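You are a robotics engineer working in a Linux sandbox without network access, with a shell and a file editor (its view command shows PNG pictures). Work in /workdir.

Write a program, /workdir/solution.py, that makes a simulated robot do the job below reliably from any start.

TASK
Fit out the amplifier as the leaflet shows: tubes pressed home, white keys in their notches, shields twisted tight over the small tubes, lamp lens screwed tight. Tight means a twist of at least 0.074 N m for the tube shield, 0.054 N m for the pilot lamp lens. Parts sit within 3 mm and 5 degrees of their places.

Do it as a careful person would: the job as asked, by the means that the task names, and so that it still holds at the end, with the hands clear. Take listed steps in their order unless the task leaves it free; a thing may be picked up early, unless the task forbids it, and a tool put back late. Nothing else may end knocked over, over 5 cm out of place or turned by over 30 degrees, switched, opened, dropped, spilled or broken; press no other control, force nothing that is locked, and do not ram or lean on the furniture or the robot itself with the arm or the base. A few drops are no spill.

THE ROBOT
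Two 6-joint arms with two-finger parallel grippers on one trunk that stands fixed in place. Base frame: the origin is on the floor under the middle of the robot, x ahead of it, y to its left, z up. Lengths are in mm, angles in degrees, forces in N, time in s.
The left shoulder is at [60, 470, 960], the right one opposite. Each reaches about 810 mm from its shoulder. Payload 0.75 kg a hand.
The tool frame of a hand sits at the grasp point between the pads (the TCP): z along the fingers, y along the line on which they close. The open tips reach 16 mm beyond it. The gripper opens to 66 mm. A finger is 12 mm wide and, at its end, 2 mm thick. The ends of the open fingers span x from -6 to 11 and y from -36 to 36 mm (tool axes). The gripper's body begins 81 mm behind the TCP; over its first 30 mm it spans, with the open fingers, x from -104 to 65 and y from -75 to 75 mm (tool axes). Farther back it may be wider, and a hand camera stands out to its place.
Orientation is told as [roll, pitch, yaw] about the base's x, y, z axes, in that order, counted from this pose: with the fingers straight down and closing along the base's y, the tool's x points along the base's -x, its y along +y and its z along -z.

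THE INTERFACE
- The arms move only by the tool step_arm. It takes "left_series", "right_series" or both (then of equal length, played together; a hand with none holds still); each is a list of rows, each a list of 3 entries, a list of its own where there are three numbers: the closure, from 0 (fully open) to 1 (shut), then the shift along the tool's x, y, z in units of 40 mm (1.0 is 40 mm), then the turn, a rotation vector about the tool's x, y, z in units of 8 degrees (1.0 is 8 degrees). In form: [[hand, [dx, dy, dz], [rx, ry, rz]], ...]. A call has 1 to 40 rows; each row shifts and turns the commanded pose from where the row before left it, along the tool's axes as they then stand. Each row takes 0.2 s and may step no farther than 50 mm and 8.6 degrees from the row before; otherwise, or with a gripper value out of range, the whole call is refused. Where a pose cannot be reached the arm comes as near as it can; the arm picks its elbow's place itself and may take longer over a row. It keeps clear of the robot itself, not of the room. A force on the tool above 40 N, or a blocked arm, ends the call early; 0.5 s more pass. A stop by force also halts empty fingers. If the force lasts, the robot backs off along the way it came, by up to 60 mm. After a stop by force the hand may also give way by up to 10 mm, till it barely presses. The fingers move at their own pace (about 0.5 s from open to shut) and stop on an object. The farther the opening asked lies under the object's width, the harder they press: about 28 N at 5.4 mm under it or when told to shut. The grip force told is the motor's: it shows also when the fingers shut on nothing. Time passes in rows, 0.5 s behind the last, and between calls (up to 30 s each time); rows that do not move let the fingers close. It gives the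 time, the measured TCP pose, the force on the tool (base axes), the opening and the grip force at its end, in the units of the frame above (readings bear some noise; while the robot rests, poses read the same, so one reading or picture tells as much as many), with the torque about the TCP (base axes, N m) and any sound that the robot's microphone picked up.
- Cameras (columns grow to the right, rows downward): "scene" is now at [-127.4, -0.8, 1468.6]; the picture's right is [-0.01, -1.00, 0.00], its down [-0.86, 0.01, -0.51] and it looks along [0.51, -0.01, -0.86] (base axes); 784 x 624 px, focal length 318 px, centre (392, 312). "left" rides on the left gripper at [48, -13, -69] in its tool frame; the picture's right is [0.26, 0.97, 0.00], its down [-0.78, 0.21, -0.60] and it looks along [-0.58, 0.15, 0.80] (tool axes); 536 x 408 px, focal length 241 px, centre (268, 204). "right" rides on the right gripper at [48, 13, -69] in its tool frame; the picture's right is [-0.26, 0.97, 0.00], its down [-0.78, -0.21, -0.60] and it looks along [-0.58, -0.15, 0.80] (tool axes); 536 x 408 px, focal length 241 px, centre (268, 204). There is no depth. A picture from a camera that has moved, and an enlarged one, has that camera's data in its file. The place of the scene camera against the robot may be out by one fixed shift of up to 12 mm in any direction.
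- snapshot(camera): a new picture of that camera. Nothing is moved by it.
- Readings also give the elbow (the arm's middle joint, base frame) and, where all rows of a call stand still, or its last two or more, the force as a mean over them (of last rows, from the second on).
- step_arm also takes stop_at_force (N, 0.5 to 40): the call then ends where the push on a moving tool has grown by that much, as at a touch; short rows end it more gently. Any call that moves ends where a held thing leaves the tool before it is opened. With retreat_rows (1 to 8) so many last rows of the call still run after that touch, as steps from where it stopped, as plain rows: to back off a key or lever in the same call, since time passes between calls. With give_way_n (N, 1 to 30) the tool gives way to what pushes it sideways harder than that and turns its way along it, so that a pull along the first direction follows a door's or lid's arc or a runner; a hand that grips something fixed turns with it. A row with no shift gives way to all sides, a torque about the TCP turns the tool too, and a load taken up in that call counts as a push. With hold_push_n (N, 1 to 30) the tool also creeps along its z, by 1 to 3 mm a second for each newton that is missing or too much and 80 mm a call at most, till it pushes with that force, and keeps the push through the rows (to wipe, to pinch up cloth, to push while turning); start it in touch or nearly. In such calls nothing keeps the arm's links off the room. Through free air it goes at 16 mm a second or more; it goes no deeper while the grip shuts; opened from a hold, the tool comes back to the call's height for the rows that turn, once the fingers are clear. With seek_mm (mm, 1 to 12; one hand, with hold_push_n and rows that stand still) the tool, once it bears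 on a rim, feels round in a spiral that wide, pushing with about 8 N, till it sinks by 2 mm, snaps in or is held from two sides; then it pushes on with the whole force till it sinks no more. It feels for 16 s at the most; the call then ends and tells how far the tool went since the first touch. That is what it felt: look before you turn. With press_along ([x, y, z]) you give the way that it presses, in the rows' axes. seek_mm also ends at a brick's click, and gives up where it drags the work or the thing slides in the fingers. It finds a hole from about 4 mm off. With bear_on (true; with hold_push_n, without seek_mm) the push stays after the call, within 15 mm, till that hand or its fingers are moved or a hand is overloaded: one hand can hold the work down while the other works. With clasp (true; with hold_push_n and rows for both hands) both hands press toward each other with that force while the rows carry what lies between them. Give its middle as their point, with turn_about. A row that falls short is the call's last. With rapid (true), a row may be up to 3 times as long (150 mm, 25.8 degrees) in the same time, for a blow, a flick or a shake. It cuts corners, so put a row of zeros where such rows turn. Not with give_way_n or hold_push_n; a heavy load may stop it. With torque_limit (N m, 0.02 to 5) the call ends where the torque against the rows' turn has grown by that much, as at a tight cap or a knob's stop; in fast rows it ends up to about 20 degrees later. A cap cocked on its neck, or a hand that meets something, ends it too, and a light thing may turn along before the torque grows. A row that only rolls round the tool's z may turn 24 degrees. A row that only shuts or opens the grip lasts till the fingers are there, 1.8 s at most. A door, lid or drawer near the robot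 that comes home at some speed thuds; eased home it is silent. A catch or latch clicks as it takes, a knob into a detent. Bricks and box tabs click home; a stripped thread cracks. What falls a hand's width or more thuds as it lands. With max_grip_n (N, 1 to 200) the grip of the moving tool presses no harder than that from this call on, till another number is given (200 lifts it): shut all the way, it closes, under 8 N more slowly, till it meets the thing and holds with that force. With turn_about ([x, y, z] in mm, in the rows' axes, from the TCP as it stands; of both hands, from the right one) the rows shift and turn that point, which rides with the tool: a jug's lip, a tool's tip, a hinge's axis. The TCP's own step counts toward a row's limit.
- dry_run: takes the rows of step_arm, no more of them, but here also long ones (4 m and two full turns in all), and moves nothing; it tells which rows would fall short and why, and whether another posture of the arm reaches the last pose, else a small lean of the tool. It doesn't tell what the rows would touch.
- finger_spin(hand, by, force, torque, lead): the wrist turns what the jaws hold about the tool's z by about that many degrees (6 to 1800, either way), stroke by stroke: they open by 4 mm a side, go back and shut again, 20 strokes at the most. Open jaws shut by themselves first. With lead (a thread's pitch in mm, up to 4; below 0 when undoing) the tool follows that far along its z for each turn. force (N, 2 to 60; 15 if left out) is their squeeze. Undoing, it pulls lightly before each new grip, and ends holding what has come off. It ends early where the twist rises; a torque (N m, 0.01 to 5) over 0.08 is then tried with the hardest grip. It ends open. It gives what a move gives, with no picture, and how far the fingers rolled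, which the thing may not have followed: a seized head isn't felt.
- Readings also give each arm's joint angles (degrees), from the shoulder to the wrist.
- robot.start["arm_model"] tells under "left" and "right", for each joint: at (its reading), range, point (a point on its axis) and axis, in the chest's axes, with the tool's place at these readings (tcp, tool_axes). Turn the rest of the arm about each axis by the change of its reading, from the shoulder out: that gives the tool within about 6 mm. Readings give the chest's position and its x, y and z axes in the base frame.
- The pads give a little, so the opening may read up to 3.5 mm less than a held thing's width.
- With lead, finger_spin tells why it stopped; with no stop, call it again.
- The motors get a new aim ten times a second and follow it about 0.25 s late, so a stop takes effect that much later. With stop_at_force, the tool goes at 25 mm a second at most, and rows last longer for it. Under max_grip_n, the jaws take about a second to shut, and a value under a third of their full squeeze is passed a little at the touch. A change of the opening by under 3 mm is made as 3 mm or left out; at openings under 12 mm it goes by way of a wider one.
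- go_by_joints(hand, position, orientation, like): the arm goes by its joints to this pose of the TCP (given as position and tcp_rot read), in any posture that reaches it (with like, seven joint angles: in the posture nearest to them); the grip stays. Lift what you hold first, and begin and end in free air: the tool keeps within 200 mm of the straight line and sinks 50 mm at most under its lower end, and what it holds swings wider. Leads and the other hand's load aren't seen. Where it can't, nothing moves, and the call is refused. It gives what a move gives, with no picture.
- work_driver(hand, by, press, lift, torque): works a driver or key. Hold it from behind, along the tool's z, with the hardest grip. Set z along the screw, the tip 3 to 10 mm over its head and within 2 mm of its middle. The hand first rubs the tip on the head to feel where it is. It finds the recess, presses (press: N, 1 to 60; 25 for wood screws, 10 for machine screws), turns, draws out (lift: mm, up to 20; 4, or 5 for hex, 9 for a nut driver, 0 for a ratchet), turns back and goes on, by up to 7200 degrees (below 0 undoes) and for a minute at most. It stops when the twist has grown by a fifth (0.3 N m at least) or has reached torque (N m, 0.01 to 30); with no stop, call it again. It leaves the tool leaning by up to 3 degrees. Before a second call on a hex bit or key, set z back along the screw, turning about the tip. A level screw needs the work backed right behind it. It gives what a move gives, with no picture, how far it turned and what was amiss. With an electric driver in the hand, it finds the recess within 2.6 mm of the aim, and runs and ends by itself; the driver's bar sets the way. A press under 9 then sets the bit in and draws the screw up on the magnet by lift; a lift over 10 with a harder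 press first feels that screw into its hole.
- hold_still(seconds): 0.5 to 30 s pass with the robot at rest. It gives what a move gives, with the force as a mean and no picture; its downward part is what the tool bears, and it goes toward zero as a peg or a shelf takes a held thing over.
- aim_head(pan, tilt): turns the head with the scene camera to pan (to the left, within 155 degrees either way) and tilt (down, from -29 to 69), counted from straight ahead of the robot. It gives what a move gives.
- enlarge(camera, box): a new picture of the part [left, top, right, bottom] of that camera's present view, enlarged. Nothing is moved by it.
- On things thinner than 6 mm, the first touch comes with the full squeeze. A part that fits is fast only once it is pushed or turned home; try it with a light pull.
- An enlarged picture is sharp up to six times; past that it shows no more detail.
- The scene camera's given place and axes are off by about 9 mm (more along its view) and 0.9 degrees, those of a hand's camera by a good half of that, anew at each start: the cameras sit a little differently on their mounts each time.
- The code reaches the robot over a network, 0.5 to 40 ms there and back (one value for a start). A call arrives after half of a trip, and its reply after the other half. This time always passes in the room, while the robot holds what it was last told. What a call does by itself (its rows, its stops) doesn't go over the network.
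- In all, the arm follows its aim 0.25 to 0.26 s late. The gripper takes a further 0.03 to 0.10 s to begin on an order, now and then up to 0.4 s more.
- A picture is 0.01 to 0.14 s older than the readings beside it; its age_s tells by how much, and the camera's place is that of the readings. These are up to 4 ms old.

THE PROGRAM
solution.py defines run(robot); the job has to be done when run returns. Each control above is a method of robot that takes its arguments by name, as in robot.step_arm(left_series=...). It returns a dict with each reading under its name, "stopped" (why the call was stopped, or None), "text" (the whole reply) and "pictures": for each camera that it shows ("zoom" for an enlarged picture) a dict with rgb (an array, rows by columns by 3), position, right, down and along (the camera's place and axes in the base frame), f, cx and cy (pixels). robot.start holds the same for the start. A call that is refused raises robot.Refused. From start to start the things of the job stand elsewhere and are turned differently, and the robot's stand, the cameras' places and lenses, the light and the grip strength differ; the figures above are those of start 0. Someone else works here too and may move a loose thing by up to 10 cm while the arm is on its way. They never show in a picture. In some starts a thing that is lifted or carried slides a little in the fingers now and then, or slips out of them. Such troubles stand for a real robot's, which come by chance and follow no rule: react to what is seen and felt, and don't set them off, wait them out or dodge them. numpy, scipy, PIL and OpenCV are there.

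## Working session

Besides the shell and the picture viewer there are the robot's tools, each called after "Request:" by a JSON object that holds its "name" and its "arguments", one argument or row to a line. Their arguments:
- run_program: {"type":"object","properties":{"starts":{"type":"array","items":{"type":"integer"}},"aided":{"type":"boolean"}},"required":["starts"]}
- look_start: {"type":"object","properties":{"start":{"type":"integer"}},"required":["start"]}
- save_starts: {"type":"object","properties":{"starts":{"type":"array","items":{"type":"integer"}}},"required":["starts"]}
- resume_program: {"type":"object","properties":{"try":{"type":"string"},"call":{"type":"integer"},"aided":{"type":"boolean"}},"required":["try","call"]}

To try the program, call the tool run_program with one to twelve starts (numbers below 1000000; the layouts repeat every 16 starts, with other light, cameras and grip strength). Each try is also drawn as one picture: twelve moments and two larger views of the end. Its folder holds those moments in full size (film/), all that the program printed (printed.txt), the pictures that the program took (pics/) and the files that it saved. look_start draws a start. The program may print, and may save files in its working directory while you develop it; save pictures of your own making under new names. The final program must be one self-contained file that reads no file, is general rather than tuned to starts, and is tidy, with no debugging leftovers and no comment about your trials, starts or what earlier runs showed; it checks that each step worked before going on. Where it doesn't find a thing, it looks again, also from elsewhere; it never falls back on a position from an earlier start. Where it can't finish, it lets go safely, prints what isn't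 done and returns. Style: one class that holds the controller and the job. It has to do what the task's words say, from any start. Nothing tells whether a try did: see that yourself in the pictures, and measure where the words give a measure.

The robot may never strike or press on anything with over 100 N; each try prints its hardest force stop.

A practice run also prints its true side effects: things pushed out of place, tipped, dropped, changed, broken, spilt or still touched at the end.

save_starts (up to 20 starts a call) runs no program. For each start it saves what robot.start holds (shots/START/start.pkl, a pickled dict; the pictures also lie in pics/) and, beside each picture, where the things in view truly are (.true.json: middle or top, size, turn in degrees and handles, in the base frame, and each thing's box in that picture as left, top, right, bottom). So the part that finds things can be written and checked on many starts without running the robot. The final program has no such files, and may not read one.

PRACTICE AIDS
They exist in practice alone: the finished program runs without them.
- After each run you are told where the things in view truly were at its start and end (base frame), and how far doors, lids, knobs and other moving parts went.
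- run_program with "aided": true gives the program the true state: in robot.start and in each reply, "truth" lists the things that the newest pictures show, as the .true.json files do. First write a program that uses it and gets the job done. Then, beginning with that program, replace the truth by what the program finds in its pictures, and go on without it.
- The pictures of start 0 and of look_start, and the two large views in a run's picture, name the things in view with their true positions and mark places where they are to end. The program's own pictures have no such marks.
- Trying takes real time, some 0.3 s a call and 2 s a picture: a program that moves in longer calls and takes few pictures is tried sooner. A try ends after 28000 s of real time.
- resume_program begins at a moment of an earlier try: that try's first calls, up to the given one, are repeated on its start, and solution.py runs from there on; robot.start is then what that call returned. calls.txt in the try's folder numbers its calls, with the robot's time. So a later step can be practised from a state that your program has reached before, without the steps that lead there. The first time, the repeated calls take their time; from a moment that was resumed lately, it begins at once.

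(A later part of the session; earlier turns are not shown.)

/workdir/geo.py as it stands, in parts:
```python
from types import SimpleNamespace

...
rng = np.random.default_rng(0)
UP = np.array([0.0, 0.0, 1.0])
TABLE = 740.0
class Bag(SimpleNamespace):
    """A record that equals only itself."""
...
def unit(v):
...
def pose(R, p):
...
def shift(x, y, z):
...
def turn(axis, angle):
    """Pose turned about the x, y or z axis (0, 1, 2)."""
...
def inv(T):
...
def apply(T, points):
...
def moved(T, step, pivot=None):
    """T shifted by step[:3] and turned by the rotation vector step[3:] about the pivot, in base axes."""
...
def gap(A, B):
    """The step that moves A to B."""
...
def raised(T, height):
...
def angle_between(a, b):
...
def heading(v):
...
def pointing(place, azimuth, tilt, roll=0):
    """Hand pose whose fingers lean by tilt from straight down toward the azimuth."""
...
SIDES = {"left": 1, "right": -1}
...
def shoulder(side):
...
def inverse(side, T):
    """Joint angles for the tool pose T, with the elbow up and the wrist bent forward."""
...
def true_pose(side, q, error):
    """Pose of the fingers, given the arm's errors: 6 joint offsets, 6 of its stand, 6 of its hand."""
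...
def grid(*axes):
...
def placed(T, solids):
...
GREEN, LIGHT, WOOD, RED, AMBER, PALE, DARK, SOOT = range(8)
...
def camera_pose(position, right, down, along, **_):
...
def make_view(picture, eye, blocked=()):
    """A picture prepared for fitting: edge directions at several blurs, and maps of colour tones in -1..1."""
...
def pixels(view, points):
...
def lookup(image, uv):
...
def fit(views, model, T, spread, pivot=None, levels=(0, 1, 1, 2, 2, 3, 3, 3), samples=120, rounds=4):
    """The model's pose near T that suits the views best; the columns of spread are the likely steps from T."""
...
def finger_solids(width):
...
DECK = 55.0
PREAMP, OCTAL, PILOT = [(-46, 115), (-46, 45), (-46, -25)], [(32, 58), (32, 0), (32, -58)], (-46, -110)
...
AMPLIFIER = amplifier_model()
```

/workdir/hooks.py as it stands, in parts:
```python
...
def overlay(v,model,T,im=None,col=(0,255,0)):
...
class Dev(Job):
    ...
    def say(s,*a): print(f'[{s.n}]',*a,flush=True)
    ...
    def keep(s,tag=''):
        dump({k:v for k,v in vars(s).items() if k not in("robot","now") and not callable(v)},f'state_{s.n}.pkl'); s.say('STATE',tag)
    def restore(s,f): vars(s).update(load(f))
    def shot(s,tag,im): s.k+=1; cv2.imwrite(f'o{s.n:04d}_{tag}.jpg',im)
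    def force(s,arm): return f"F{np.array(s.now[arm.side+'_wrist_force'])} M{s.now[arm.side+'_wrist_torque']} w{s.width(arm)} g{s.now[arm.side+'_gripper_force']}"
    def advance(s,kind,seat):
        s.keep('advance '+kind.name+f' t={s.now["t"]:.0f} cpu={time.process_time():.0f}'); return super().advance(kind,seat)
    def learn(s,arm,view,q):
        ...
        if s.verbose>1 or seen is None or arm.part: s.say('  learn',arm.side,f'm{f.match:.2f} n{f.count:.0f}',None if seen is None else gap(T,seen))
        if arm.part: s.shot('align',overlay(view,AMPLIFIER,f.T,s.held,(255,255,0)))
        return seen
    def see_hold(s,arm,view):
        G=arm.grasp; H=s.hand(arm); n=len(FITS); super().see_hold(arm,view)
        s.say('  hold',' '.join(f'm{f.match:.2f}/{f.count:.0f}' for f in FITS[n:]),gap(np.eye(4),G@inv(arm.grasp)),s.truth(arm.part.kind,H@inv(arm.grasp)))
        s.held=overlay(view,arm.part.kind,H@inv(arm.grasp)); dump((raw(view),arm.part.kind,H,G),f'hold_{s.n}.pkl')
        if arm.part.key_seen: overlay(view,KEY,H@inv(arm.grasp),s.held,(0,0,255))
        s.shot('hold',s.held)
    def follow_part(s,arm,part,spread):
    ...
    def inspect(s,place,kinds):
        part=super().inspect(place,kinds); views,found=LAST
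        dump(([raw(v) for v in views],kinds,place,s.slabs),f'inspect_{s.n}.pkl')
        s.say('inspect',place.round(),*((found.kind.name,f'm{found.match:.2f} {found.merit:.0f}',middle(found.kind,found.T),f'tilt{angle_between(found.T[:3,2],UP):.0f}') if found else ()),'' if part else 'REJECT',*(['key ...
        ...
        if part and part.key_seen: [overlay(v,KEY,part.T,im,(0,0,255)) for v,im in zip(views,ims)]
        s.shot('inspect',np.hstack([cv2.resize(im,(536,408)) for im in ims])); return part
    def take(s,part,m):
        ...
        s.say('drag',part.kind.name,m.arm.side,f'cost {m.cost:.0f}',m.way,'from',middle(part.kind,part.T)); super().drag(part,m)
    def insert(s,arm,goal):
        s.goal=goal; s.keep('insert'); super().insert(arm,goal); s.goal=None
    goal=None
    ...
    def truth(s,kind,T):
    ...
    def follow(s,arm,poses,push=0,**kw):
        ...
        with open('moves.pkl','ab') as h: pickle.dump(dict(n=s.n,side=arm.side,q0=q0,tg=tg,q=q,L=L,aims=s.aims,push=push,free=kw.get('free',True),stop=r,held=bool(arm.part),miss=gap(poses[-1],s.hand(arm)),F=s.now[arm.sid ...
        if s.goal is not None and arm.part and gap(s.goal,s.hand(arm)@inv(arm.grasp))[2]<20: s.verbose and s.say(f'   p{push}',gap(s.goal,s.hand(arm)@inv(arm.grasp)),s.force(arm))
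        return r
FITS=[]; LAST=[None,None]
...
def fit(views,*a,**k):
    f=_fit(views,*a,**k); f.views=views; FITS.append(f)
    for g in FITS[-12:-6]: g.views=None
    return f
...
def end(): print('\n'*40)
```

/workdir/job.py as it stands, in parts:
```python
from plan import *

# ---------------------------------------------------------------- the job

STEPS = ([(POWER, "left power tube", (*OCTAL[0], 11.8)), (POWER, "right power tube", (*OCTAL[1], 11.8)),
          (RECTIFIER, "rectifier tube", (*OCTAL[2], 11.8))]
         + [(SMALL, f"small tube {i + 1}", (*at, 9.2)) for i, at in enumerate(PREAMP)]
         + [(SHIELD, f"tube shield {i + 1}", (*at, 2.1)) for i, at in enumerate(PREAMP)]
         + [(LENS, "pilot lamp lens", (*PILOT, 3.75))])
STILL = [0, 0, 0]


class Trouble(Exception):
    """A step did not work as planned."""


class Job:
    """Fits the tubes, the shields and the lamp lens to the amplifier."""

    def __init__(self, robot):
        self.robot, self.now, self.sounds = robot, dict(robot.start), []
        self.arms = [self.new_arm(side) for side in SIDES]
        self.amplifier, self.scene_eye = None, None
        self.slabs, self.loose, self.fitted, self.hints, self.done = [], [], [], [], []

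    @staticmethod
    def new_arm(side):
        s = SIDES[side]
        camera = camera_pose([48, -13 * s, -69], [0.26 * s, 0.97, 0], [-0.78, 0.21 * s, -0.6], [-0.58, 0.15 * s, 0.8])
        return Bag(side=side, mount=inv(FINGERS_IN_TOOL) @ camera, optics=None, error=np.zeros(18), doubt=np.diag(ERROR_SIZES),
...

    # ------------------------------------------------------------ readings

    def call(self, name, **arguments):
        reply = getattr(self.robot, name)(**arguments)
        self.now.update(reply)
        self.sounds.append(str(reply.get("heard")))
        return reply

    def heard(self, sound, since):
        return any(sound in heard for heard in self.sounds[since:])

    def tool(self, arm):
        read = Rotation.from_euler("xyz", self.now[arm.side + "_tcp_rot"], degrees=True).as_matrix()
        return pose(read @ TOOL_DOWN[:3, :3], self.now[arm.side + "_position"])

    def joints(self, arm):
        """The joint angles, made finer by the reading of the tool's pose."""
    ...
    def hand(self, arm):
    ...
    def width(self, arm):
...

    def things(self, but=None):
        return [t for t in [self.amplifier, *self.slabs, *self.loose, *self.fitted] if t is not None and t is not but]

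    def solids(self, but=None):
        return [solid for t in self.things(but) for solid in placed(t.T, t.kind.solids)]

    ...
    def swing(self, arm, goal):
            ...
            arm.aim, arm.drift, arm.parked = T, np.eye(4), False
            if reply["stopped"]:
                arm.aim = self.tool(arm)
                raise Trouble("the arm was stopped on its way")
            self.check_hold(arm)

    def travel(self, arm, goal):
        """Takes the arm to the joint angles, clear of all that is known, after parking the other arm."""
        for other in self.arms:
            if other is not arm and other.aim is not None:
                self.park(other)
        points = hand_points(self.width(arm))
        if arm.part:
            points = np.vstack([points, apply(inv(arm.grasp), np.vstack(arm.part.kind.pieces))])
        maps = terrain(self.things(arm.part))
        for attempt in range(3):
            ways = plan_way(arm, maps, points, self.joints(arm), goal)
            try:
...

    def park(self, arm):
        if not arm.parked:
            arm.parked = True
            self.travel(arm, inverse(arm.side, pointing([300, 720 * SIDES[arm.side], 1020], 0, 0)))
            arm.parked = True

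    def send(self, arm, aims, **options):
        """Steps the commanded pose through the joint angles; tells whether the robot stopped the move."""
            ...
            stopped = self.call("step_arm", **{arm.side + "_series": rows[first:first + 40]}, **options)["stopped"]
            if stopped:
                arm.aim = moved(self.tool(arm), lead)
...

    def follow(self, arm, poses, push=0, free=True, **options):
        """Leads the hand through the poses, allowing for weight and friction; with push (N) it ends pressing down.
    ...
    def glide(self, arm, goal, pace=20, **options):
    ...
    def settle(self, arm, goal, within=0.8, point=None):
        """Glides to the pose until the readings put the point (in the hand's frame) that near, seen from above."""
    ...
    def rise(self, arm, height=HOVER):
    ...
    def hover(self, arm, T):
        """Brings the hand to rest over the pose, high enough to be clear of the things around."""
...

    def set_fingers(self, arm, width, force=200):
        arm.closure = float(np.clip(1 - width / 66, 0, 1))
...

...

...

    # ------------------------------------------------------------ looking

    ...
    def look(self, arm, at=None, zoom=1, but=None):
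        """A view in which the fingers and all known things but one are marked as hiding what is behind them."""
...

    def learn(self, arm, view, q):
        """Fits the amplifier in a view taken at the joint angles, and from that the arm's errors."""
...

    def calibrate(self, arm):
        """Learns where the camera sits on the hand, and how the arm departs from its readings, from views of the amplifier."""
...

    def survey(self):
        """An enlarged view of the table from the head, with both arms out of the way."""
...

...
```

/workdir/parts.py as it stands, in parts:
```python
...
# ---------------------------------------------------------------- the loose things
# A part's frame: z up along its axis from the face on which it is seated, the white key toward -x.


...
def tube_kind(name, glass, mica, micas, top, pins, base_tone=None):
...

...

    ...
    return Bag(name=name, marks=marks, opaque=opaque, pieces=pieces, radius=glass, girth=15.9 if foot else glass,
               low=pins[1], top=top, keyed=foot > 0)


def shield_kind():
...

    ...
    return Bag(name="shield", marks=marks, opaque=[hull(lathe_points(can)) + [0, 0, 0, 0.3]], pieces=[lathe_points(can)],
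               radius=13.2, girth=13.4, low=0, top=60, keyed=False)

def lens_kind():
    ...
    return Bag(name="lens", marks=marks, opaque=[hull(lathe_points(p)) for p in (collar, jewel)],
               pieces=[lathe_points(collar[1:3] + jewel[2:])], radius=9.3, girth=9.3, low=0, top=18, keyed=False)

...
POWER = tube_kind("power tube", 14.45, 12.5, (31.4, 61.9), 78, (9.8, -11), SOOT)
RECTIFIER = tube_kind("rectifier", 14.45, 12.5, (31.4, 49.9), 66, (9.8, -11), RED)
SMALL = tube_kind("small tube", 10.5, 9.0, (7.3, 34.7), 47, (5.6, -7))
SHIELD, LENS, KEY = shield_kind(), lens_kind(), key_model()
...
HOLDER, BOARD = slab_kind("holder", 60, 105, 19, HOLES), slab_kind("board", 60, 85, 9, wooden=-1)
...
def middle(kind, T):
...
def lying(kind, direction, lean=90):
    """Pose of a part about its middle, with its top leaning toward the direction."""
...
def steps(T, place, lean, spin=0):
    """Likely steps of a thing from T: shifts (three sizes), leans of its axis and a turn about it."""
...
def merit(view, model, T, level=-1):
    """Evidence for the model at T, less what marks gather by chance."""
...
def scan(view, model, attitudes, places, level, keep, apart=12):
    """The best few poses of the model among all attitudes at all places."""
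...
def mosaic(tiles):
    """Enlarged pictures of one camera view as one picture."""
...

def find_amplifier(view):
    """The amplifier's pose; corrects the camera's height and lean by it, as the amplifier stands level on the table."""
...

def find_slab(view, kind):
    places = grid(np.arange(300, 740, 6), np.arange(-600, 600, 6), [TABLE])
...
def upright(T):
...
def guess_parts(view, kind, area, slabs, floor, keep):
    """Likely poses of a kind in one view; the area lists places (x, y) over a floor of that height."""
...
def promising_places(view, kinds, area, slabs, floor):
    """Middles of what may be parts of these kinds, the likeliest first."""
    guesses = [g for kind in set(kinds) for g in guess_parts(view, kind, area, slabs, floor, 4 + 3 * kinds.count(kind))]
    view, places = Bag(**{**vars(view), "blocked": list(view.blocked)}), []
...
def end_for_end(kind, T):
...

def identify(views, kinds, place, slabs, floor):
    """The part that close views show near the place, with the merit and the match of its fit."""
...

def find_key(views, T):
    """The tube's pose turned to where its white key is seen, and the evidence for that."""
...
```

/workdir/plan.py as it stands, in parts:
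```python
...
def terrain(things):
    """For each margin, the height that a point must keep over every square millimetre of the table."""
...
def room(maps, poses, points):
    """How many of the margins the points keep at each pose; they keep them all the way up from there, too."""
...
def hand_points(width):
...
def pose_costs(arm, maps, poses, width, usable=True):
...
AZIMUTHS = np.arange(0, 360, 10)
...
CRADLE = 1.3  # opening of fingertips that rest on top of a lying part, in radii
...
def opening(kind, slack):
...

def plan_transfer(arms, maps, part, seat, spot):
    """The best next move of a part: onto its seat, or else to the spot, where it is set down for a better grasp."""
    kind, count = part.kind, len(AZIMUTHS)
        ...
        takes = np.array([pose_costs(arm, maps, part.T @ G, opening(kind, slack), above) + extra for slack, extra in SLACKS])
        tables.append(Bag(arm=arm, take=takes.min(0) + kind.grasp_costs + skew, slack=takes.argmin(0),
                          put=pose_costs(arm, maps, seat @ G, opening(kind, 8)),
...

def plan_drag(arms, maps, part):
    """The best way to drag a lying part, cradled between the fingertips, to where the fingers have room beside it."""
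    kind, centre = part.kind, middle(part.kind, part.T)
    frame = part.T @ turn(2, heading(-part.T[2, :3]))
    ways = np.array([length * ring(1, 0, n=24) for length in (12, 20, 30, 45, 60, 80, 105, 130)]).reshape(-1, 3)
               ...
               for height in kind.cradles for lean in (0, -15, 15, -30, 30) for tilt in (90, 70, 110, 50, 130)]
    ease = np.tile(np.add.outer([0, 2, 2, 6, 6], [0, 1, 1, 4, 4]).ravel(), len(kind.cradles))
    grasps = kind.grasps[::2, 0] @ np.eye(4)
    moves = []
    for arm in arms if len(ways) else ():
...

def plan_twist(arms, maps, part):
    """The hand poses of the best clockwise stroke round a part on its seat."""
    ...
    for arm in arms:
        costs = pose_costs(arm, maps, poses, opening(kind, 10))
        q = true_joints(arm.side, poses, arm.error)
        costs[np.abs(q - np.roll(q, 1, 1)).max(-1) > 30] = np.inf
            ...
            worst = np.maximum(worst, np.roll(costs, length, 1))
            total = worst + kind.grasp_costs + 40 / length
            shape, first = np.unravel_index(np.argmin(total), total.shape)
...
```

```bash
cd /workdir && cp job.py old/job_c4.py && cp parts.py old/parts_c4.py && cp plan.py old/plan_c4.py && python - <<'E'
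s=open('parts.py').read()
s=s.replace('''               low=pins[1], top=top, keyed=foot > 0)''','''               low=pins[1], top=top, keyed=foot > 0, thread=0, entry=-pins[1])''')
s=s.replace('''radius=13.2, girth=13.4, low=0, top=60, keyed=False)''','''radius=13.2, girth=13.4, low=0, top=60, keyed=False, thread=90, entry=57)''')
s=s.replace('''radius=9.3, girth=9.3, low=0, top=18, keyed=False)''','''radius=9.3, girth=9.3, low=0, top=18, keyed=False,
               thread=1080, entry=10)''')
s=s.replace('''# A part's frame: z up along its axis from the face on which it is seated, the white key toward -x.''','''# A part's frame: z up along its axis from the face on which it is seated, the white key toward -x.
# thread: degrees from its first catch to tight; entry: how far above its seat it can first touch.''')
old=s[s.index("def find_amplifier(view):"):s.index("def find_slab")]
new='''def find_amplifier(view, level_camera):
    """The amplifier's pose. As it stands level on the table, it can serve to correct the camera's height and lean."""
    places = grid(np.arange(380, 780, 8), np.arange(-300, 300, 8), [TABLE + DECK])
    places = places[lookup(view.tones[GREEN], pixels(view, places[None] - [12, 0, 0]))[0] > 0]
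    if not len(places):
        return None
    T = scan(view, AMPLIFIER, turn(2, np.arange(-30, 31, 3)), places, 0, 1)[0]
    found = fit([view], AMPLIFIER, T, steps(T, (8, 8, 12 * level_camera), 1.2 * level_camera, 2))
    level = shift(*found.T[:2, 3], TABLE + DECK) @ turn(2, heading(found.T[:3, 0]))
    eye = level @ inv(found.T) @ view.eye
    back = shift(*(view.eye - eye)[:2, 3], 0)
    view.eye = back @ eye
    return back @ level if found.match > 0.3 else None


'''
s=s.replace(old,new)
old=s[s.index("def identify("):s.index("def find_key")]
new='''def squared(kind, T):
    """The nearest pose in which the part stands exactly upright or lies exactly level."""
    axis = UP if upright(T) else unit(T[:3, 2] * [1, 1, 0])
    return moved(T, np.r_[0, 0, 0, unit(np.cross(T[:3, 2], axis)) * angle_between(T[:3, 2], axis)], middle(kind, T))


def identify(views, kinds, place, slabs, floor):
    """The part that close views show near the place, with the merit and the match of its fit."""
    area = place[:2] + grid(*[np.arange(-27, 28, 3)] * 2)

    def refined(kind, T, samples=120, lean=4):
        found = fit(views, kind, T, steps(T, (2, 2, 3), lean), middle(kind, T), (0, 1, 2, 3), samples, 3)
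        return Bag(kind=kind, T=found.T, match=found.match, merit=sum(merit(view, kind, found.T) for view in views))

    guesses = [g for kind in dict.fromkeys(kinds) for view in views[-2:] for g in guess_parts(view, kind, area, slabs, floor, 2)]
    guesses.sort(key=lambda g: -sum(merit(view, g.kind, g.T, 1) for view in views))
    if not guesses:
        return None
    best = max((refined(g.kind, g.T, 60) for g in guesses[:8]), key=lambda f: f.merit)
    trials = [best.T] + [end_for_end(best.kind, best.T) @ shift(0, 0, z) for z in (-4, 0, 4) if not upright(best.T)]
    best = max((refined(best.kind, T) for T in trials), key=lambda f: f.merit)
    if upright(best.T) or best.kind is LENS:
        square = refined(best.kind, squared(best.kind, best.T), lean=0)
        best = square if square.merit > 0.75 * best.merit else best
    return best


'''
s=s.replace(old,new)
s=s.replace("for kind in set(kinds) for g in guess_parts(view, kind, area, slabs, floor, 4","for kind in dict.fromkeys(kinds) for g in guess_parts(view, kind, area, slabs, floor, 4")
open('parts.py','w').write(s)

s=open('plan.py').read()
s=s.replace('''def plan_transfer(arms, maps, part, seat, spot):
    """The best next move of a part: onto its seat, or else to the spot, where it is set down for a better grasp."""''','''def varied(costs, variety):
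    """Costs with a random share, so that a move that has failed is not simply made again."""
    return costs + variety * rng.random(np.shape(costs)[0]).reshape(-1, *[1] * (np.ndim(costs) - 1))


def plan_transfer(arms, maps, part, seat, spot, variety):
    """The best next move of a part: onto its seat, or else to the spot, where it is set down for a better grasp."""''')
s=s.replace("take=takes.min(0) + kind.grasp_costs + skew,","take=takes.min(0) + varied(kind.grasp_costs, variety) + skew,")
s=s.replace('''def plan_drag(arms, maps, part):''','''def plan_rest(arm, maps, spot):
    """The best pose at the spot, standing or lying, for the part that the arm holds."""
    kind = arm.part.kind
    standing = shift(*spot, TABLE - kind.low) @ turn(2, AZIMUTHS)
    beds = shift(*spot, TABLE + kind.girth) @ lying(kind, AZIMUTHS) @ turn(2, -heading(arm.grasp[:3, 2]))
    goals = np.r_[standing, beds]
    costs = pose_costs(arm, maps, goals @ arm.grasp, opening(kind, 14)) + np.repeat([0, 5], len(AZIMUTHS))
    return goals[np.argmin(costs)]


def plan_drag(arms, maps, part, variety):''')
s=s.replace("    kind, centre = part.kind, middle(part.kind, part.T)\n    frame","    kind = part.kind\n    frame")
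s=s.replace("kind.grasps[::2, 0] @ np.eye(4)","kind.grasps[::2, 0]")
s=s.replace("len(kind.cradles))\n","len(kind.cradles))\n    ease = varied(ease, variety)\n")
s=s.replace("def plan_twist(arms, maps, part):","def plan_twist(arms, maps, part, variety):")
s=s.replace("        costs = pose_costs(arm, maps, poses, opening(kind, 10))\n","        costs = varied(pose_costs(arm, maps, poses, opening(kind, 10)), variety)\n")
s=s.replace("total = worst + kind.grasp_costs + 40 / length","total = worst + kind.grasp_costs + (20 + kind.thread / 6) / length")
open('plan.py','w').write(s)

s=open('job.py').read()
head=s[:s.index("    # ------------------------------------------------------------ readings")]
new_head='''from plan import *

# ---------------------------------------------------------------- the job

TUBES, COVERS = [POWER, RECTIFIER, SMALL], [SHIELD, LENS]
STEPS = ([(POWER, "left power tube", (*OCTAL[0], 11.8)), (POWER, "right power tube", (*OCTAL[1], 11.8)),
          (RECTIFIER, "rectifier tube", (*OCTAL[2], 11.8))]
         + [(SMALL, f"small tube {i + 1}", (*at, 9.2)) for i, at in enumerate(PREAMP)]
         + [(SHIELD, f"tube shield {i + 1}", (*at, 2.1)) for i, at in enumerate(PREAMP)]
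         + [(LENS, "pilot lamp lens", (*PILOT, 3.75))])
TWIST = 0.14  # N m: about twice what the shields and the lens need
STILL = [0, 0, 0]


class Trouble(Exception):
    """A move did not work as planned."""


class Job:
    """Fits the tubes, the shields and the lamp lens to the amplifier."""

    def __init__(self, robot):
        self.robot, self.now = robot, dict(robot.start)
        self.arms = [self.new_arm(side) for side in SIDES]
        self.steps = [Bag(kind=kind, name=name, place=place, part=None, fast=False) for kind, name, place in STEPS]
        self.amplifier, self.scene_error, self.variety = None, None, 0
        self.slabs, self.loose, self.hints, self.blanks, self.lost = [], [], [], [], []

'''+head[head.index("    @staticmethod"):]
s=new_head+s[len(head):]
old=s[s.index("    def call(self"):s.index("    def tool(self")]
new='''    def call(self, name, **arguments):
        """Calls the robot; a snap or a pop tells that the tube nearest to a hand has gone home or come loose."""
        reply = getattr(self.robot, name)(**arguments)
        self.now.update(reply)
        for sound in re.findall("snap|pop", str(reply.get("heard"))) if self.amplifier else ():
            hands = np.array([self.hand(arm)[:2, 3] for arm in self.arms])
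            step = min((s for s in self.steps if s.kind in TUBES), key=lambda s: np.linalg.norm(hands - self.seat(s)[:2, 3], axis=1).min())
            step.fast = sound == "snap"
        return reply

'''
s=s.replace(old,new)
old=s[s.index("    def things(self"):s.index("    def solids(self")]
new='''    def held(self, arm):
        return self.hand(arm) @ inv(arm.grasp)

    def seat(self, step):
        return self.amplifier.T @ shift(*step.place)

    def fitted(self):
        return [step.part for step in self.steps if step.part]

    def things(self, but=None):
        return [t for t in [self.amplifier, *self.slabs, *self.loose, *self.fitted()] if t is not None and t is not but]

    def bulk(self, arm):
        """Points on the hand and on what it holds."""
        load = [apply(inv(arm.grasp), piece) for piece in arm.part.kind.pieces] if arm.part else []
        return np.vstack([hand_points(self.width(arm)), *load])

'''
s=s.replace(old,new)
s=s.replace('''            if reply["stopped"]:
                arm.aim = self.tool(arm)
                raise Trouble("the arm was stopped on its way")
            self.check_hold(arm)
''','''            if reply["stopped"]:
                arm.aim = self.tool(arm)
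            self.check_hold(arm)
            if reply["stopped"]:
                raise Trouble("the arm was stopped on its way")
''')
s=s.replace('''        points = hand_points(self.width(arm))
        if arm.part:
            points = np.vstack([points, apply(inv(arm.grasp), np.vstack(arm.part.kind.pieces))])
        maps = terrain(self.things(arm.part))
        for attempt in range(3):
            ways = plan_way(arm, maps, points, self.joints(arm), goal)''','''        maps = terrain(self.things(arm.part))
        for attempt in range(3):
            ways = plan_way(arm, maps, self.bulk(arm), self.joints(arm), goal)''')
s=s.replace('''        points = hand_points(self.width(arm))
        if arm.part:
            points = np.vstack([points, apply(inv(arm.grasp), np.vstack(arm.part.kind.pieces))])
        kept = room(terrain(self.things(arm.part)), raised(T, np.array(heights) - 5), points)''','''        kept = room(terrain(self.things(arm.part)), raised(T, np.array(heights) - 5), self.bulk(arm))''')
s=s.replace('''        if not arm.parked:
            arm.parked = True
            self.travel(arm, inverse(arm.side, pointing([300, 720 * SIDES[arm.side], 1020], 0, 0)))
            arm.parked = True
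''','''        if not arm.parked:
            self.go(arm, inverse(arm.side, pointing([300, 720 * SIDES[arm.side], 1020], 0, 0)))
            arm.parked = True
''')
s=s.replace('''    def travel(self, arm, goal):
        """Takes the arm to the joint angles, clear of all that is known, after parking the other arm."""
        for other in self.arms:
            if other is not arm and other.aim is not None:
                self.park(other)
''','''    def go(self, arm, goal):
        """Takes the arm to the joint angles, clear of all that is known."""
''')
s=s.replace('''    def send(self, arm, aims''','''    def travel(self, arm, goal):
        self.park(next(other for other in self.arms if other is not arm))
        self.go(arm, goal)

    def send(self, arm, aims''')
old=s[s.index("    def set_fingers("):s.index("    # ------------------------------------------------------------ looking")]
new='''    def descend(self, arm, T):
        """Lowers the open fingers from just above to the pose, minding what they meet."""
        self.settle(arm, raised(T, 22), 1.0)
        for _ in range(2):
            self.glide(arm, T, 5, free=False, stop_at_force=22)
            if gap(T, self.hand(arm))[2] < 1.5:
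                return
        if gap(T, self.hand(arm))[2] > 3.5:
            raise Trouble("the fingers met something on their way down")

    def seek(self, arm):
        """Feels round with the held part, pressing straight down, until it sinks."""
        lead = gap(self.tool(arm), arm.aim)
        self.call("step_arm", **{arm.side + "_series": [[arm.closure, STILL, STILL]] * 2}, hold_push_n=6, seek_mm=4,
                  press_along=(-UP @ self.tool(arm)[:3, :3]).tolist())
        arm.aim = moved(self.tool(arm), lead)
        self.check_hold(arm)

    def set_fingers(self, arm, width, force=200):
        arm.closure = float(np.clip(1 - width / 66, 0, 1))
        self.call("step_arm", **{arm.side + "_series": [[arm.closure, STILL, STILL]] * 2}, max_grip_n=force)

    def release(self, arm, slack):
        """Opens the fingers and leaves the part where the hand has it."""
        part, arm.part = arm.part, None
        part.T = self.held(arm)
        self.set_fingers(arm, opening(part.kind, slack))

    def check_hold(self, arm):
        if arm.part and (self.width(arm) < opening(arm.part.kind, -6) or "left the tool" in str(self.now["stopped"])):
            part, arm.part = arm.part, None
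            part.T = self.held(arm)
            self.forget(part)
            raise Trouble(f"the {part.kind.name} slipped out of the fingers")

'''
s=s.replace(old,new)
s=s[:s.index("    def survey(self):")]+'''    def move_amplifier(self, T):
        for part in self.fitted():
            part.T = T @ inv(self.amplifier.T) @ part.T
        self.amplifier.T = T

    def take_bearings(self, arm, view):
        """Corrects the hand's pose and the view by the amplifier, where enough of it shows; follows it if it has slid."""
        q, T = self.joints(arm), self.amplifier.T
        view.eye = true_pose(arm.side, q, arm.error) @ arm.mount
        found = fit([view], AMPLIFIER, T, steps(T, (5, 5, 0), 0, 1.2), rounds=3)
        if found.count > 150 and found.match < 0.2:
            raise Trouble("the amplifier is no longer where it was")
        if found.count > 150 and found.match > 0.45 and np.linalg.norm(gap(T, found.T)[:2]) > 4:
            self.move_amplifier(found.T)
        seen = self.learn(arm, view, q)
        if seen is not None:
            arm.drift = seen @ inv(true_pose(arm.side, q, arm.error))
        view.eye = self.hand(arm) @ arm.mount

    def survey(self):
        """An enlarged view of the table from the head, with both arms out of the way; finds the large things in it."""
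        for arm in self.arms:
            self.park(arm)
        first = self.amplifier is None
        if first:
            self.call("aim_head", pan=0, tilt=49)
        whole = self.call("snapshot", camera="scene")["pictures"]["scene"]
        size, u, v = np.array(np.shape(whole["rgb"])[1::-1]) // 5, int(whole["cx"]), int(whole["cy"])
        corners = [(u + i * size[0], v - size[1] // 2 + 3) for i in (-2, -1, 0, 1)]
        picture = mosaic([self.call("enlarge", camera="scene", box=np.r_[c, c + size].tolist())["pictures"]["zoom"] for c in corners])
        view = make_view(picture, camera_pose(**picture) if first else self.scene_error @ camera_pose(**picture))
        T = find_amplifier(view, first)
        if T is None:
            raise Trouble("the amplifier is not in sight")
        if first:
            self.amplifier, self.scene_error = Bag(kind=AMPLIFIER, T=T), view.eye @ inv(camera_pose(**picture))
        elif np.linalg.norm(gap(self.amplifier.T, T) * [1, 1, 1, 2, 2, 2]) > 4:
            self.move_amplifier(T)
        view.blocked = placed(self.amplifier.T, AMPLIFIER.solids)
        self.slabs = [Bag(kind=kind, T=find_slab(view, kind).T) for kind in (HOLDER, BOARD)]
        view.blocked = self.solids()
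        return view

    def close_view(self, target, earlier=(), but=None, zoom=1.8, distance=110):
        """The nearer arm that can look at the target from a new side, and its view."""
        maps, eyes = terrain(self.things()), [view.eye[:3, 3] for view in earlier]
        for arm in sorted(self.arms, key=lambda arm: np.linalg.norm(target - shoulder(arm.side))):
            q = plan_view(arm, maps, target, self.solids(but), self.joints(arm), eyes, distance)
            if q is not None:
                self.set_fingers(arm, 66)
                self.travel(arm, q)
                return arm, self.look(arm, target, zoom, but)
        raise Trouble("a place is out of the cameras' reach")

    def floor(self, place):
        on_deck = (np.abs(apply(inv(self.amplifier.T), place)[:2]) < (80, 160)).all()
        return TABLE + DECK * on_deck

    def inspect(self, place, kinds):
        """Looks closely at a place from two or more sides; adds the part that is there, if it is one of the kinds."""
        views = []
        for _ in range(2):
            views.append(self.close_view(place, views)[1])
        part = identify(views, kinds, place, self.slabs, self.floor(place))
        if part is None or part.match < 0.3:
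            self.blanks.append(place)
            return
        part.key_seen, part.turned = False, 0
        while part.kind.keyed and upright(part.T) and not part.key_seen and len(views) < 5:
            part.T, support = find_key(views, part.T)
            part.key_seen = support > 10
            if not part.key_seen:
                self.loose.append(part)
                try:
                    views.append(self.close_view(apply(part.T, 12 * UP), views, part)[1])
                finally:
                    self.loose.remove(part)
        self.loose.append(part)

    def missing(self, kinds):
        have = [part.kind for part in self.loose + self.fitted()] + self.lost
        wanted = [step.kind for step in self.steps]
        return [kind for kind in kinds for _ in range(wanted.count(kind) - have.count(kind))]

    def forget(self, part):
        """Gives up the part's known pose; the search for it begins there."""
        self.loose.remove(part)
        place = middle(part.kind, part.T)
        self.hints.append(np.r_[place[:2], min(place[2], self.floor(place) + 45)])

    def places_to_look(self, kinds):
        """Where missing parts may be: where they last were, then what the head sees, then what the hands see."""
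        while self.hints:
            yield self.hints.pop()
        view = self.survey()
        table = grid(np.arange(240, self.amplifier.T[0, 3] + 110, 3), np.arange(-660, 660, 3))
        deck = apply(self.amplifier.T, grid(np.arange(-78, 80, 3), np.arange(-159, 160, 3), [0]))[:, :2]
        yield from promising_places(view, self.missing(kinds), table, self.slabs, TABLE)
        home = self.slabs[kinds is COVERS].T[:3, 3]
        targets = [*(home + grid((-70, 70), (-80, 80), [0])), *sorted(grid((320, 470, 620), range(-540, 541, 180), [TABLE]),
                                                                     key=lambda target: np.linalg.norm(target - home))]
        for target in targets:
            floor = self.floor(target)
            view = self.close_view(np.r_[target[:2], floor], zoom=1, distance=130)[1]
            area = deck if floor > TABLE else table[np.abs(table - target[:2]).max(1) < 125]
            yield from promising_places(view, self.missing(kinds), area, self.slabs, floor)[:2]

    def search(self, kinds):
        """Finds all loose parts of the kinds, or gives them up."""
        for place in self.places_to_look(kinds) if self.missing(kinds) else ():
            known = any(np.linalg.norm(place - middle(part.kind, part.T)) < 18 for part in self.loose)
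            if not known and sum(np.linalg.norm(place - blank) < 15 for blank in self.blanks) < 2:
                self.inspect(place, self.missing(kinds))
            if not self.missing(kinds):
                break
        self.lost += self.missing(kinds)

    def follow_part(self, arm, part, spread):
        """Checks from the hand that the part is still there, and corrects its place."""
        centre = middle(part.kind, part.T)
        view = self.look(arm, centre, 1.5, part)
        found = fit([view], part.kind, part.T, steps(part.T, (spread, spread, 0.5), 0.7), centre, (0, 1, 2, 3))
        if found.count > 60:
            if found.match < 0.2:
                self.forget(part)
                raise Trouble(f"the {part.kind.name} is no longer where it was")
            part.T = found.T

    def see_hold(self, arm, view):
        """Measures how the part sits in the fingers: about as before, unless it has clearly slid."""
        H, part, T = self.hand(arm), arm.part, self.held(arm)
        fits = []
        for size in (0.45, 4, 4):
            spread = np.zeros((6, 5))
            spread[:3, :3], spread[3:, 3], spread[3:, 4] = H[:3, :3] * [size, 0.4, size], H[:3, 1] * size, np.cross(H[:3, 1], T[:3, 2])
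            fits.append(fit([view], part.kind, T, spread, H[:3, 3]).T)
        merits = [merit(view, part.kind, P) for P in fits]
        T = fits[np.argmax([max(merits[0] + 10, 1.3 * merits[0]), *merits[1:]])]
        if part.key_seen:
            key = fit([view], KEY, T, steps(T, 0.2, 0, 3), levels=(1, 2, 3, 3), samples=48)
            T = key.T if key.match > 0.3 and key.count > 15 else T
        arm.grasp = inv(T) @ H

    def align(self, arm, target):
        """Measures the part in the hand, and the hand over the amplifier, in one picture."""
        view = self.look(arm, target, 1.2, arm.part)
        view.blocked = placed(self.hand(arm), finger_solids(self.width(arm)))
        self.see_hold(arm, view)
        view.blocked += [solid for part in self.fitted() for solid in placed(part.T, part.kind.solids)]
        view.blocked += placed(self.held(arm), arm.part.kind.solids)
        self.take_bearings(arm, view)

    def height_on_seat(self, step):
        """Looks how far the step's part stands above its seat; gives it up if it is not there."""
        part = step.part
        arm, view = self.close_view(middle(part.kind, part.T), but=part, zoom=1.3)
        fingers = placed(self.hand(arm), finger_solids(66))
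        view.blocked = fingers + [solid for other in self.fitted() for solid in placed(other.T, other.kind.solids)]
        self.take_bearings(arm, view)
        view.blocked = fingers + [solid for other in self.fitted() if other is not part and other.kind.top > 50 for solid in placed(other.T, other.kind.solids)]
        seated = shift(*(self.seat(step) - part.T)[:3, 3]) @ part.T
        found = max((fit([view], part.kind, raised(seated, z), steps(seated, (0.5, 0.5, 2), 1)) for z in (0, 4, 8)), key=lambda f: f.score)
        if found.match < 0.2:
            self.take_back(step)
            self.forget(part)
            raise Trouble(f"the {step.name} is not on its seat")
        return gap(seated, found.T)[2]

    # ------------------------------------------------------------ handling

    def approach(self, arm, part, grasp, above):
        """Brings the hand over a loose part, watching it on the way; tells the hand's pose for that grasp."""
        self.hover(arm, part.T @ grasp)
        self.follow_part(arm, part, 3)
        self.glide(arm, raised(part.T @ grasp, above))
        self.follow_part(arm, part, 1.5)
        return part.T @ grasp

    def take(self, part, move):
        arm = move.arm
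        self.set_fingers(arm, opening(part.kind, move.slack))
        self.descend(arm, self.approach(arm, part, move.grasp, 24))
        self.set_fingers(arm, 0)
        if not -6 < self.width(arm) - opening(part.kind, 0) < 4:
            self.blanks.append(middle(part.kind, part.T))
            self.forget(part)
            raise Trouble(f"the fingers missed the {part.kind.name}")
        grasp = inv(part.T) @ self.hand(arm)
        across = apply(inv(grasp), [0, 0, move.grasp[2, 3]])[1]
        arm.part, arm.grasp = part, grasp @ shift(0, across, 0)
        self.rise(arm)

    def free_spot(self, part):
        """A place on the table before the amplifier, in reach of both arms, where a part can be set down."""
        spots = grid(min(self.amplifier.T[0, 3] - 190, 370) + np.array([0, -40]), (0, 60, -60))
        others = [middle(other.kind, other.T)[:2] for other in self.loose if other is not part]
        return max(spots, key=lambda spot: min([110, *(np.linalg.norm(spot - other) for other in others)]))

    def set_down(self, arm, goal):
        part = arm.part
        self.hover(arm, goal @ arm.grasp)
        self.see_hold(arm, self.look(arm, but=part))
        T = goal @ arm.grasp
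        self.glide(arm, raised(T, 8))
        self.glide(arm, raised(T, -1.5), 3, free=False)
        self.release(arm, 14)
        self.forget(part)
        self.rise(arm)

    def drag(self, part, move):
        arm = move.arm
        self.set_fingers(arm, CRADLE * part.kind.radius)
        T = self.approach(arm, part, inv(part.T) @ move.start, 14)
        self.settle(arm, raised(T, 8), 1.0)
        self.follow(arm, raised(T, np.array([5, 2, 0, -1])), push=4)
        ways = np.linspace(0 * move.way, move.way, int(np.linalg.norm(move.way) / 4) + 2)[1:]
        self.follow(arm, shift(*ways.T) @ self.hand(arm), push=6)
        part.T = shift(*move.way) @ part.T
        self.forget(part)
        self.rise(arm)

    def height(self, arm, step):
        return gap(self.seat(step), self.held(arm))[2]

    def press(self, arm, step):
        """Pushes the gripped tube harder and harder until it snaps home."""
        for push in (15, 22, 29):
            if not step.fast:
                self.follow(arm, [raised(self.hand(arm), -1)], push=push)
        self.glide(arm, self.hand(arm), free=False)

    def enter_tube(self, arm, step, T, attempt):
        """Lowers the pins into the socket; a key that lands beside its notch is turned to and fro."""
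        self.glide(arm, T, 3, free=False)
        self.follow(arm, [raised(self.hand(arm), -1)], push=8)
        if attempt and not step.fast and self.height(arm, step) > step.kind.entry - 3.5:
            self.seek(arm)
        seat = self.seat(step)
        for angle in (3, 3, -9, -3, 15, -18) if step.kind.keyed else ():
            if not step.fast and 2.5 < self.height(arm, step) < 7.5:
                turns = seat @ turn(2, np.linspace(0, angle, abs(angle) // 2 + 2)[1:]) @ inv(seat)
                self.follow(arm, raised(turns @ self.hand(arm), -1), push=6)
        if not step.fast and self.height(arm, step) > 3:
            return False
        self.press(arm, step)
        return True

    def enter_shield(self, arm, step, T, attempt):
        """Lowers the shield over its tube, and lets it fall the last bit."""
        self.glide(arm, raised(T, 11), 4, free=False, stop_at_force=20)
        return self.height(arm, step) < 17

    def enter_lens(self, arm, step, T, attempt):
        self.glide(arm, raised(T, 8), 3, free=False)
        self.seek(arm)
        return self.height(arm, step) < 5

    def jog(self, arm, T):
        """Nudges a shield from side to side between loose fingers, so that it drops over its socket."""
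        self.set_fingers(arm, opening(SHIELD, 3.5))
        for side in (0, 3, -3, 3.5, -3.5, 0):
            self.glide(arm, raised(T, 4) @ shift(0, side, 0), 3, free=False)

    def insert(self, arm, step, goal):
        """Puts the held part on the step's seat; the goal is its pose in the amplifier's frame."""
        part, entry = arm.part, step.kind.entry
        enter = {SHIELD: self.enter_shield, LENS: self.enter_lens}.get(step.kind, self.enter_tube)

        def over(height):
            return raised(self.amplifier.T @ goal @ arm.grasp, height)

        for attempt in range(3):
            self.hover(arm, over(max(entry - 40, 0)))
            self.align(arm, self.seat(step)[:3, 3])
            self.glide(arm, over(entry + 7))
            self.align(arm, self.seat(step)[:3, 3])
            self.settle(arm, over(entry + 3), 0.7, inv(arm.grasp)[:3, 3])
            if enter(arm, step, over(0), attempt):
                break
            self.rise(arm, 40)
        else:
            raise Trouble(f"the {step.name} does not go onto its seat")
        self.loose.remove(part)
        step.part, arm.part, part.T = part, None, self.amplifier.T @ goal
        if step.kind is SHIELD:
            self.jog(arm, over(0))
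        self.set_fingers(arm, opening(step.kind, 9))
        self.rise(arm)

    def take_back(self, step):
        self.loose.append(step.part)
        step.part, step.fast = None, False

    def advance(self, step):
        """Makes the best next move toward getting a part onto the step's seat."""
        self.search(TUBES if step.kind in TUBES else COVERS)
        options = []
        for part in self.loose:
            if part.kind is step.kind:
                maps = terrain(self.things(part))
                options.append((plan_transfer(self.arms, maps, part, self.seat(step), self.free_spot(part), self.variety), part, maps))
        if not options:
            raise Trouble(f"no {step.kind.name} is in sight")
        move, part, maps = min(options, key=lambda option: option[0].cost)
        if not upright(part.T) and move.first > 12:
            drag = plan_drag(self.arms, maps, part, self.variety)
            if drag.cost < move.first + 12:
                return self.drag(part, drag)
        if not np.isfinite(move.cost):
            raise Trouble(f"there is no way to grasp the {step.kind.name}")
        self.take(part, move)
        if move.final:
            self.insert(move.arm, step, inv(self.amplifier.T) @ move.goal)
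        else:
            self.set_down(move.arm, move.goal)

    def surround(self, arm, kind, T):
        """Brings the open fingers round a part on its seat."""
        self.set_fingers(arm, opening(kind, 10))
        self.hover(arm, T)
        self.glide(arm, raised(T, 24))
        self.descend(arm, T)

    def tighten(self, step, arm, stroke):
        """Twists stroke by stroke until the torque ends one and then, with a fresh grip, holds up the next at once."""
        part, stops = step.part, 0
        for _ in range(int((step.kind.thread + 180) / (5 * len(stroke) - 10)) + 4):
            self.set_fingers(arm, 0, 18)
            if abs(self.width(arm) - opening(step.kind, -1)) > 4:
                raise Trouble(f"the fingers missed the {step.name}")
            start = self.hand(arm)
            stopped = "torque" in str(self.follow(arm, stroke[1:], free=False, torque_limit=TWIST))
            gained = -gap(start, self.hand(arm))[5]
            part.turned += gained
            stops = 0 if not stopped else stops + 1 if gained < 15 else 1
            self.set_fingers(arm, opening(step.kind, 10))
            if stops >= (2 if part.turned > 0.95 * step.kind.thread else 4):
                step.fast = True
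                return
            if self.now["stopped"] or stopped:
                self.rise(arm)
                self.surround(arm, step.kind, stroke[0])
            else:
                self.follow(arm, stroke[::-1], free=False)
                self.settle(arm, stroke[0], 1.8)
        raise Trouble(f"the {step.name} does not get tight")

    def fasten(self, step):
        """Makes the part on the step's seat fast: a tube is pressed home, a shield or the lens twisted tight."""
        height = self.height_on_seat(step)
        if height > (5.5 if step.kind is LENS else 12 if step.kind is SHIELD else 3):
            step.part.T = raised(step.part.T, height)
            self.take_back(step)
            raise Trouble(f"the {step.name} does not sit on its seat")
        move = plan_twist(self.arms, terrain(self.things(step.part)), step.part, self.variety)
        if not np.isfinite(move.cost):
            raise Trouble(f"there is no way to grasp the {step.name}")
        arm, stroke = move.arm, raised(move.stroke, 1.5 * (step.kind is LENS))
        self.surround(arm, step.kind, stroke[0])
        if step.kind in TUBES:
            self.set_fingers(arm, 0)
            self.press(arm, step)
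        elif height > 4 and step.kind is SHIELD:
            self.jog(arm, stroke[0])
        else:
            self.tighten(step, arm, stroke)
        self.set_fingers(arm, opening(step.kind, 10))
        self.rise(arm)

    # ------------------------------------------------------------ the whole job

    def recover(self):
        """Frees the hands: a held part is set down on the table."""
        for arm in self.arms:
            if arm.aim is not None and not arm.parked:
                if not arm.part:
                    self.set_fingers(arm, self.width(arm) + 8)
                if self.hand(arm)[2, 3] < TABLE + 170:
                    self.rise(arm)
                if arm.part:
                    self.set_down(arm, plan_rest(arm, terrain(self.things(arm.part)), self.free_spot(arm.part)))

    def attempt(self, move, *arguments):
        """Makes a move; after trouble it gets the robot ready for another one. Tells whether the move worked."""
        for worked in (True, False, False, False):
            try:
                move(*arguments) if worked else self.recover()
                return worked
            except (Trouble, self.robot.Refused) as trouble:
                print("Trouble:", trouble)
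        return False

    def prepare(self):
        self.survey()
        for arm in self.arms:
            if len(arm.sights) < 4:
                self.calibrate(arm)

    def ready(self, step):
        """A shield waits for its tube."""
        return all(other.fast for other in self.steps if other.kind in TUBES and other is not step and other.place[:2] == step.place[:2])

    def work(self, step):
        setbacks = 0
        for moves in range(14):
            if (step.part and step.fast) or not self.ready(step):
                break
            self.variety = 3 * setbacks + max(moves - 4, 0)
            if not self.attempt(self.fasten if step.part else self.advance, step):
                setbacks += 1
                self.attempt(self.survey)

    def review(self, step):
        if self.height_on_seat(step) > 2.5:
            step.fast = False

    def run(self):
        if any(self.attempt(self.prepare) for _ in range(3)):
            for _ in range(3):
                self.lost, self.blanks = [], []
                for step in self.steps:
                    self.work(step)
                for step in self.steps:
                    if step.part and step.kind is not SMALL:
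                        self.attempt(self.review, step)
                if all(step.part and step.fast for step in self.steps):
                    break
        for arm in self.arms:
            self.attempt(self.park, arm)
        undone = [step.name for step in self.steps if not (step.part and step.fast)]
        print("Not done: " + ", ".join(undone) if undone else "The amplifier is fitted out.")


def run(robot):
    Job(robot).run()
'''
open('job.py','w').write(s)
s=open('geo.py').read()
s=s.replace("from types import SimpleNamespace","import re\nfrom types import SimpleNamespace")
open('geo.py','w').write(s)
E
python -c "import job" && sed -n 95,135p job.py
```

```text
            arm.aim, arm.drift, arm.parked = T, np.eye(4), False
            if reply["stopped"]:
                arm.aim = self.tool(arm)
            self.check_hold(arm)
            if reply["stopped"]:
                raise Trouble("the arm was stopped on its way")

    def go(self, arm, goal):
        """Takes the arm to the joint angles, clear of all that is known."""
        maps = terrain(self.things(arm.part))
        for attempt in range(3):
            ways = plan_way(arm, maps, self.bulk(arm), self.joints(arm), goal)
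            try:
                for corner in ways[attempt]:
                    self.swing(arm, corner)
                self.call("hold_still", seconds=0.5)
                return
            except (IndexError, self.robot.Refused):
                continue
        raise Trouble("no free way for the arm")

    def park(self, arm):
        if not arm.parked:
            self.go(arm, inverse(arm.side, pointing([300, 720 * SIDES[arm.side], 1020], 0, 0)))
            arm.parked = True

    def travel(self, arm, goal):
        self.park(next(other for other in self.arms if other is not arm))
        self.go(arm, goal)

    def send(self, arm, aims, **options):
        """Steps the commanded pose through the joint angles; tells whether the robot stopped the move."""
        rows, lead = [], gap(self.tool(arm), arm.aim)
        for T in forward(arm.side, np.array(aims)):
            step = gap(arm.aim, T)
            n = int(max(np.linalg.norm(step[:3]) / 48, np.linalg.norm(step[3:]) / 8.3)) + 1
            for i in range(n):
                R = moved(arm.aim, step * i / n)[:3, :3]
                rows.append([arm.closure, (step[:3] @ R / n / 40).tolist(), (step[3:] @ R / n / 8).tolist()])
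            arm.aim = T
        for first in range(0, len(rows), 40):
```

```bash
cd /workdir && python - <<'E'
s=open('job.py').read()
s=s.replace('''        seated = shift(*(self.seat(step) - part.T)[:3, 3]) @ part.T
        found = max((fit([view], part.kind, raised(seated, z), steps(seated, (0.5, 0.5, 2), 1)) for z in (0, 4, 8)), key=lambda f: f.score)''','''        found = max((fit([view], part.kind, raised(part.T, z), steps(part.T, (0.5, 0.5, 2), 1)) for z in (0, 4, 8)), key=lambda f: f.score)''')
s=s.replace("return gap(seated, found.T)[2]","return gap(part.T, found.T)[2]")
s=s.replace('''            stopped = "torque" in str(self.follow(arm, stroke[1:], free=False, torque_limit=TWIST))
''','''            stopped = self.follow(arm, stroke[1:], free=False, torque_limit=TWIST)
''')
s=s.replace("stops = 0 if not stopped else","stops = 0 if \"torque\" not in str(stopped) else")
s=s.replace('''            if self.now["stopped"] or stopped:''','''            if stopped:''')
s=s.replace('''        """A shield waits for its tube."""
        return all(other.fast for other in self.steps if other.kind in TUBES and other is not step and other.place[:2] == step.place[:2])
''','''        """A step needs a part, and a shield waits for its tube."""
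        if step.kind in self.lost and not step.part and all(part.kind is not step.kind for part in self.loose):
            return False
        return all(other.fast for other in self.steps if other.kind in TUBES and other is not step and other.place[:2] == step.place[:2])
''')
open('job.py','w').write(s)

s=open('hooks.py').read()
old=s[s.index("    def advance(s,kind,seat)"):s.index("    def learn(")]
new='''    def attempt(s,move,*a):
        s.keep(f'{move.__name__} {getattr(a[0],"name","") if a else ""} t={s.now["t"]:.0f} cpu={time.process_time():.0f}'); return super().attempt(move,*a)
    def recover(s): s.say('recover'); s.goal=None; super().recover()
    def survey(s):
        v=super().survey(); s.say('survey amp',s.amplifier.T[:2,3],round(heading(s.amplifier.T[:3,0]),1),[b.T[:2,3].round() for b in s.slabs]); s.shot('survey',np.asarray(v.rgb)[...,::-1]); return v
    def move_amplifier(s,T): s.say('AMP MOVED',gap(s.amplifier.T,T)); super().move_amplifier(T)
    def height_on_seat(s,step):
        part=step.part; h=None
        try: h=super().height_on_seat(step); return h
        finally:
            f=max(FITS[-3:],key=lambda f:f.score); s.say('height',step.name,h and round(h,1),f'm{f.match:.2f}/{f.count:.0f}',s.truth(part.kind,f.T)); s.shot('height',overlay(f.views[0],part.kind,f.T))
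    def tighten(s,step,arm,stroke):
        s.say('tighten',step.name,arm.side,5*len(stroke)-5,f'tilt{angle_between(stroke[0,:3,2],-UP):.0f}'); s.twisting=stroke[0]
        try: super().tighten(step,arm,stroke)
        finally: s.twisting=None; s.say('  turned',round(step.part.turned),step.fast)
    twisting=None
    def seek(s,arm): t=s.now['t']; super().seek(arm); s.say('  seek',round(s.now['t']-t),s.goal is not None and gap(s.goal,s.held(arm)))
'''
s=s.replace(old,new)
s=s.replace("s.held=overlay","s.him=overlay").replace("s.held,(","s.him,(").replace("s.shot('hold',s.held)","s.shot('hold',s.him)")
s=s.replace('if k not in("robot","now")','if k not in("robot","now","him")')
s=s.replace("""        part=super().inspect(place,kinds); views,found=LAST
""","""        k=len(s.loose); super().inspect(place,kinds); views,found=LAST; part=s.loose[-1] if len(s.loose)>k else None
""")
s=s.replace("""s.shot('inspect',np.hstack([cv2.resize(im,(536,408)) for im in ims])); return part""","""s.shot('inspect',np.hstack([cv2.resize(im,(536,408)) for im in ims]))""")
s=s.replace("""    def insert(s,arm,goal):
        s.goal=goal; s.keep('insert'); super().insert(arm,goal); s.goal=None""","""    def insert(s,arm,step,goal):
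        s.goal=s.amplifier.T@goal; super().insert(arm,step,goal); s.goal=None""")
s=s.replace("""[2]<20: s.verbose and s.say(f'   p{push}',gap(s.goal,s.hand(arm)@inv(arm.grasp)),s.force(arm))""","""[2]<20 and not kw.get('free',not push): s.verbose and s.say(f'   p{push}',gap(s.goal,s.hand(arm)@inv(arm.grasp)),s.force(arm))
        if s.twisting is not None and 'torque_limit' in kw: s.say('   stroke',gap(poses[0],true_pose(arm.side,q0,arm.error))[:3],round(gap(true_pose(arm.side,q0,arm.error),s.hand(arm))[5]),s.force(arm))""")
s=s.replace("for g in FITS[-12:-6]: g.views=None","for g in FITS[-16:-9]: g.views=None")
s=s.replace("""' '.join(f'm{f.match:.2f}/{f.count:.0f}' for f in FITS[n:])""","""' '.join(f'{(f.match-.15)*f.count:.0f}' for f in FITS[n:])""")
open('hooks.py','w').write(s)
E
cat > solution.py <<'E'
import sys; sys.path.insert(0,'/workdir')
from hooks import *
def run(robot):
    j=Dev(robot)
    try: j.run()
    finally: j.say('END t',j.now['t'],'cpu',time.process_time())
    end()
E
python -c "import hooks"; ls runs/024_start25 | grep -v "pkl\|jpg"
```

```text
calls.txt
film
film.png
pics
printed.txt
solution.py
```

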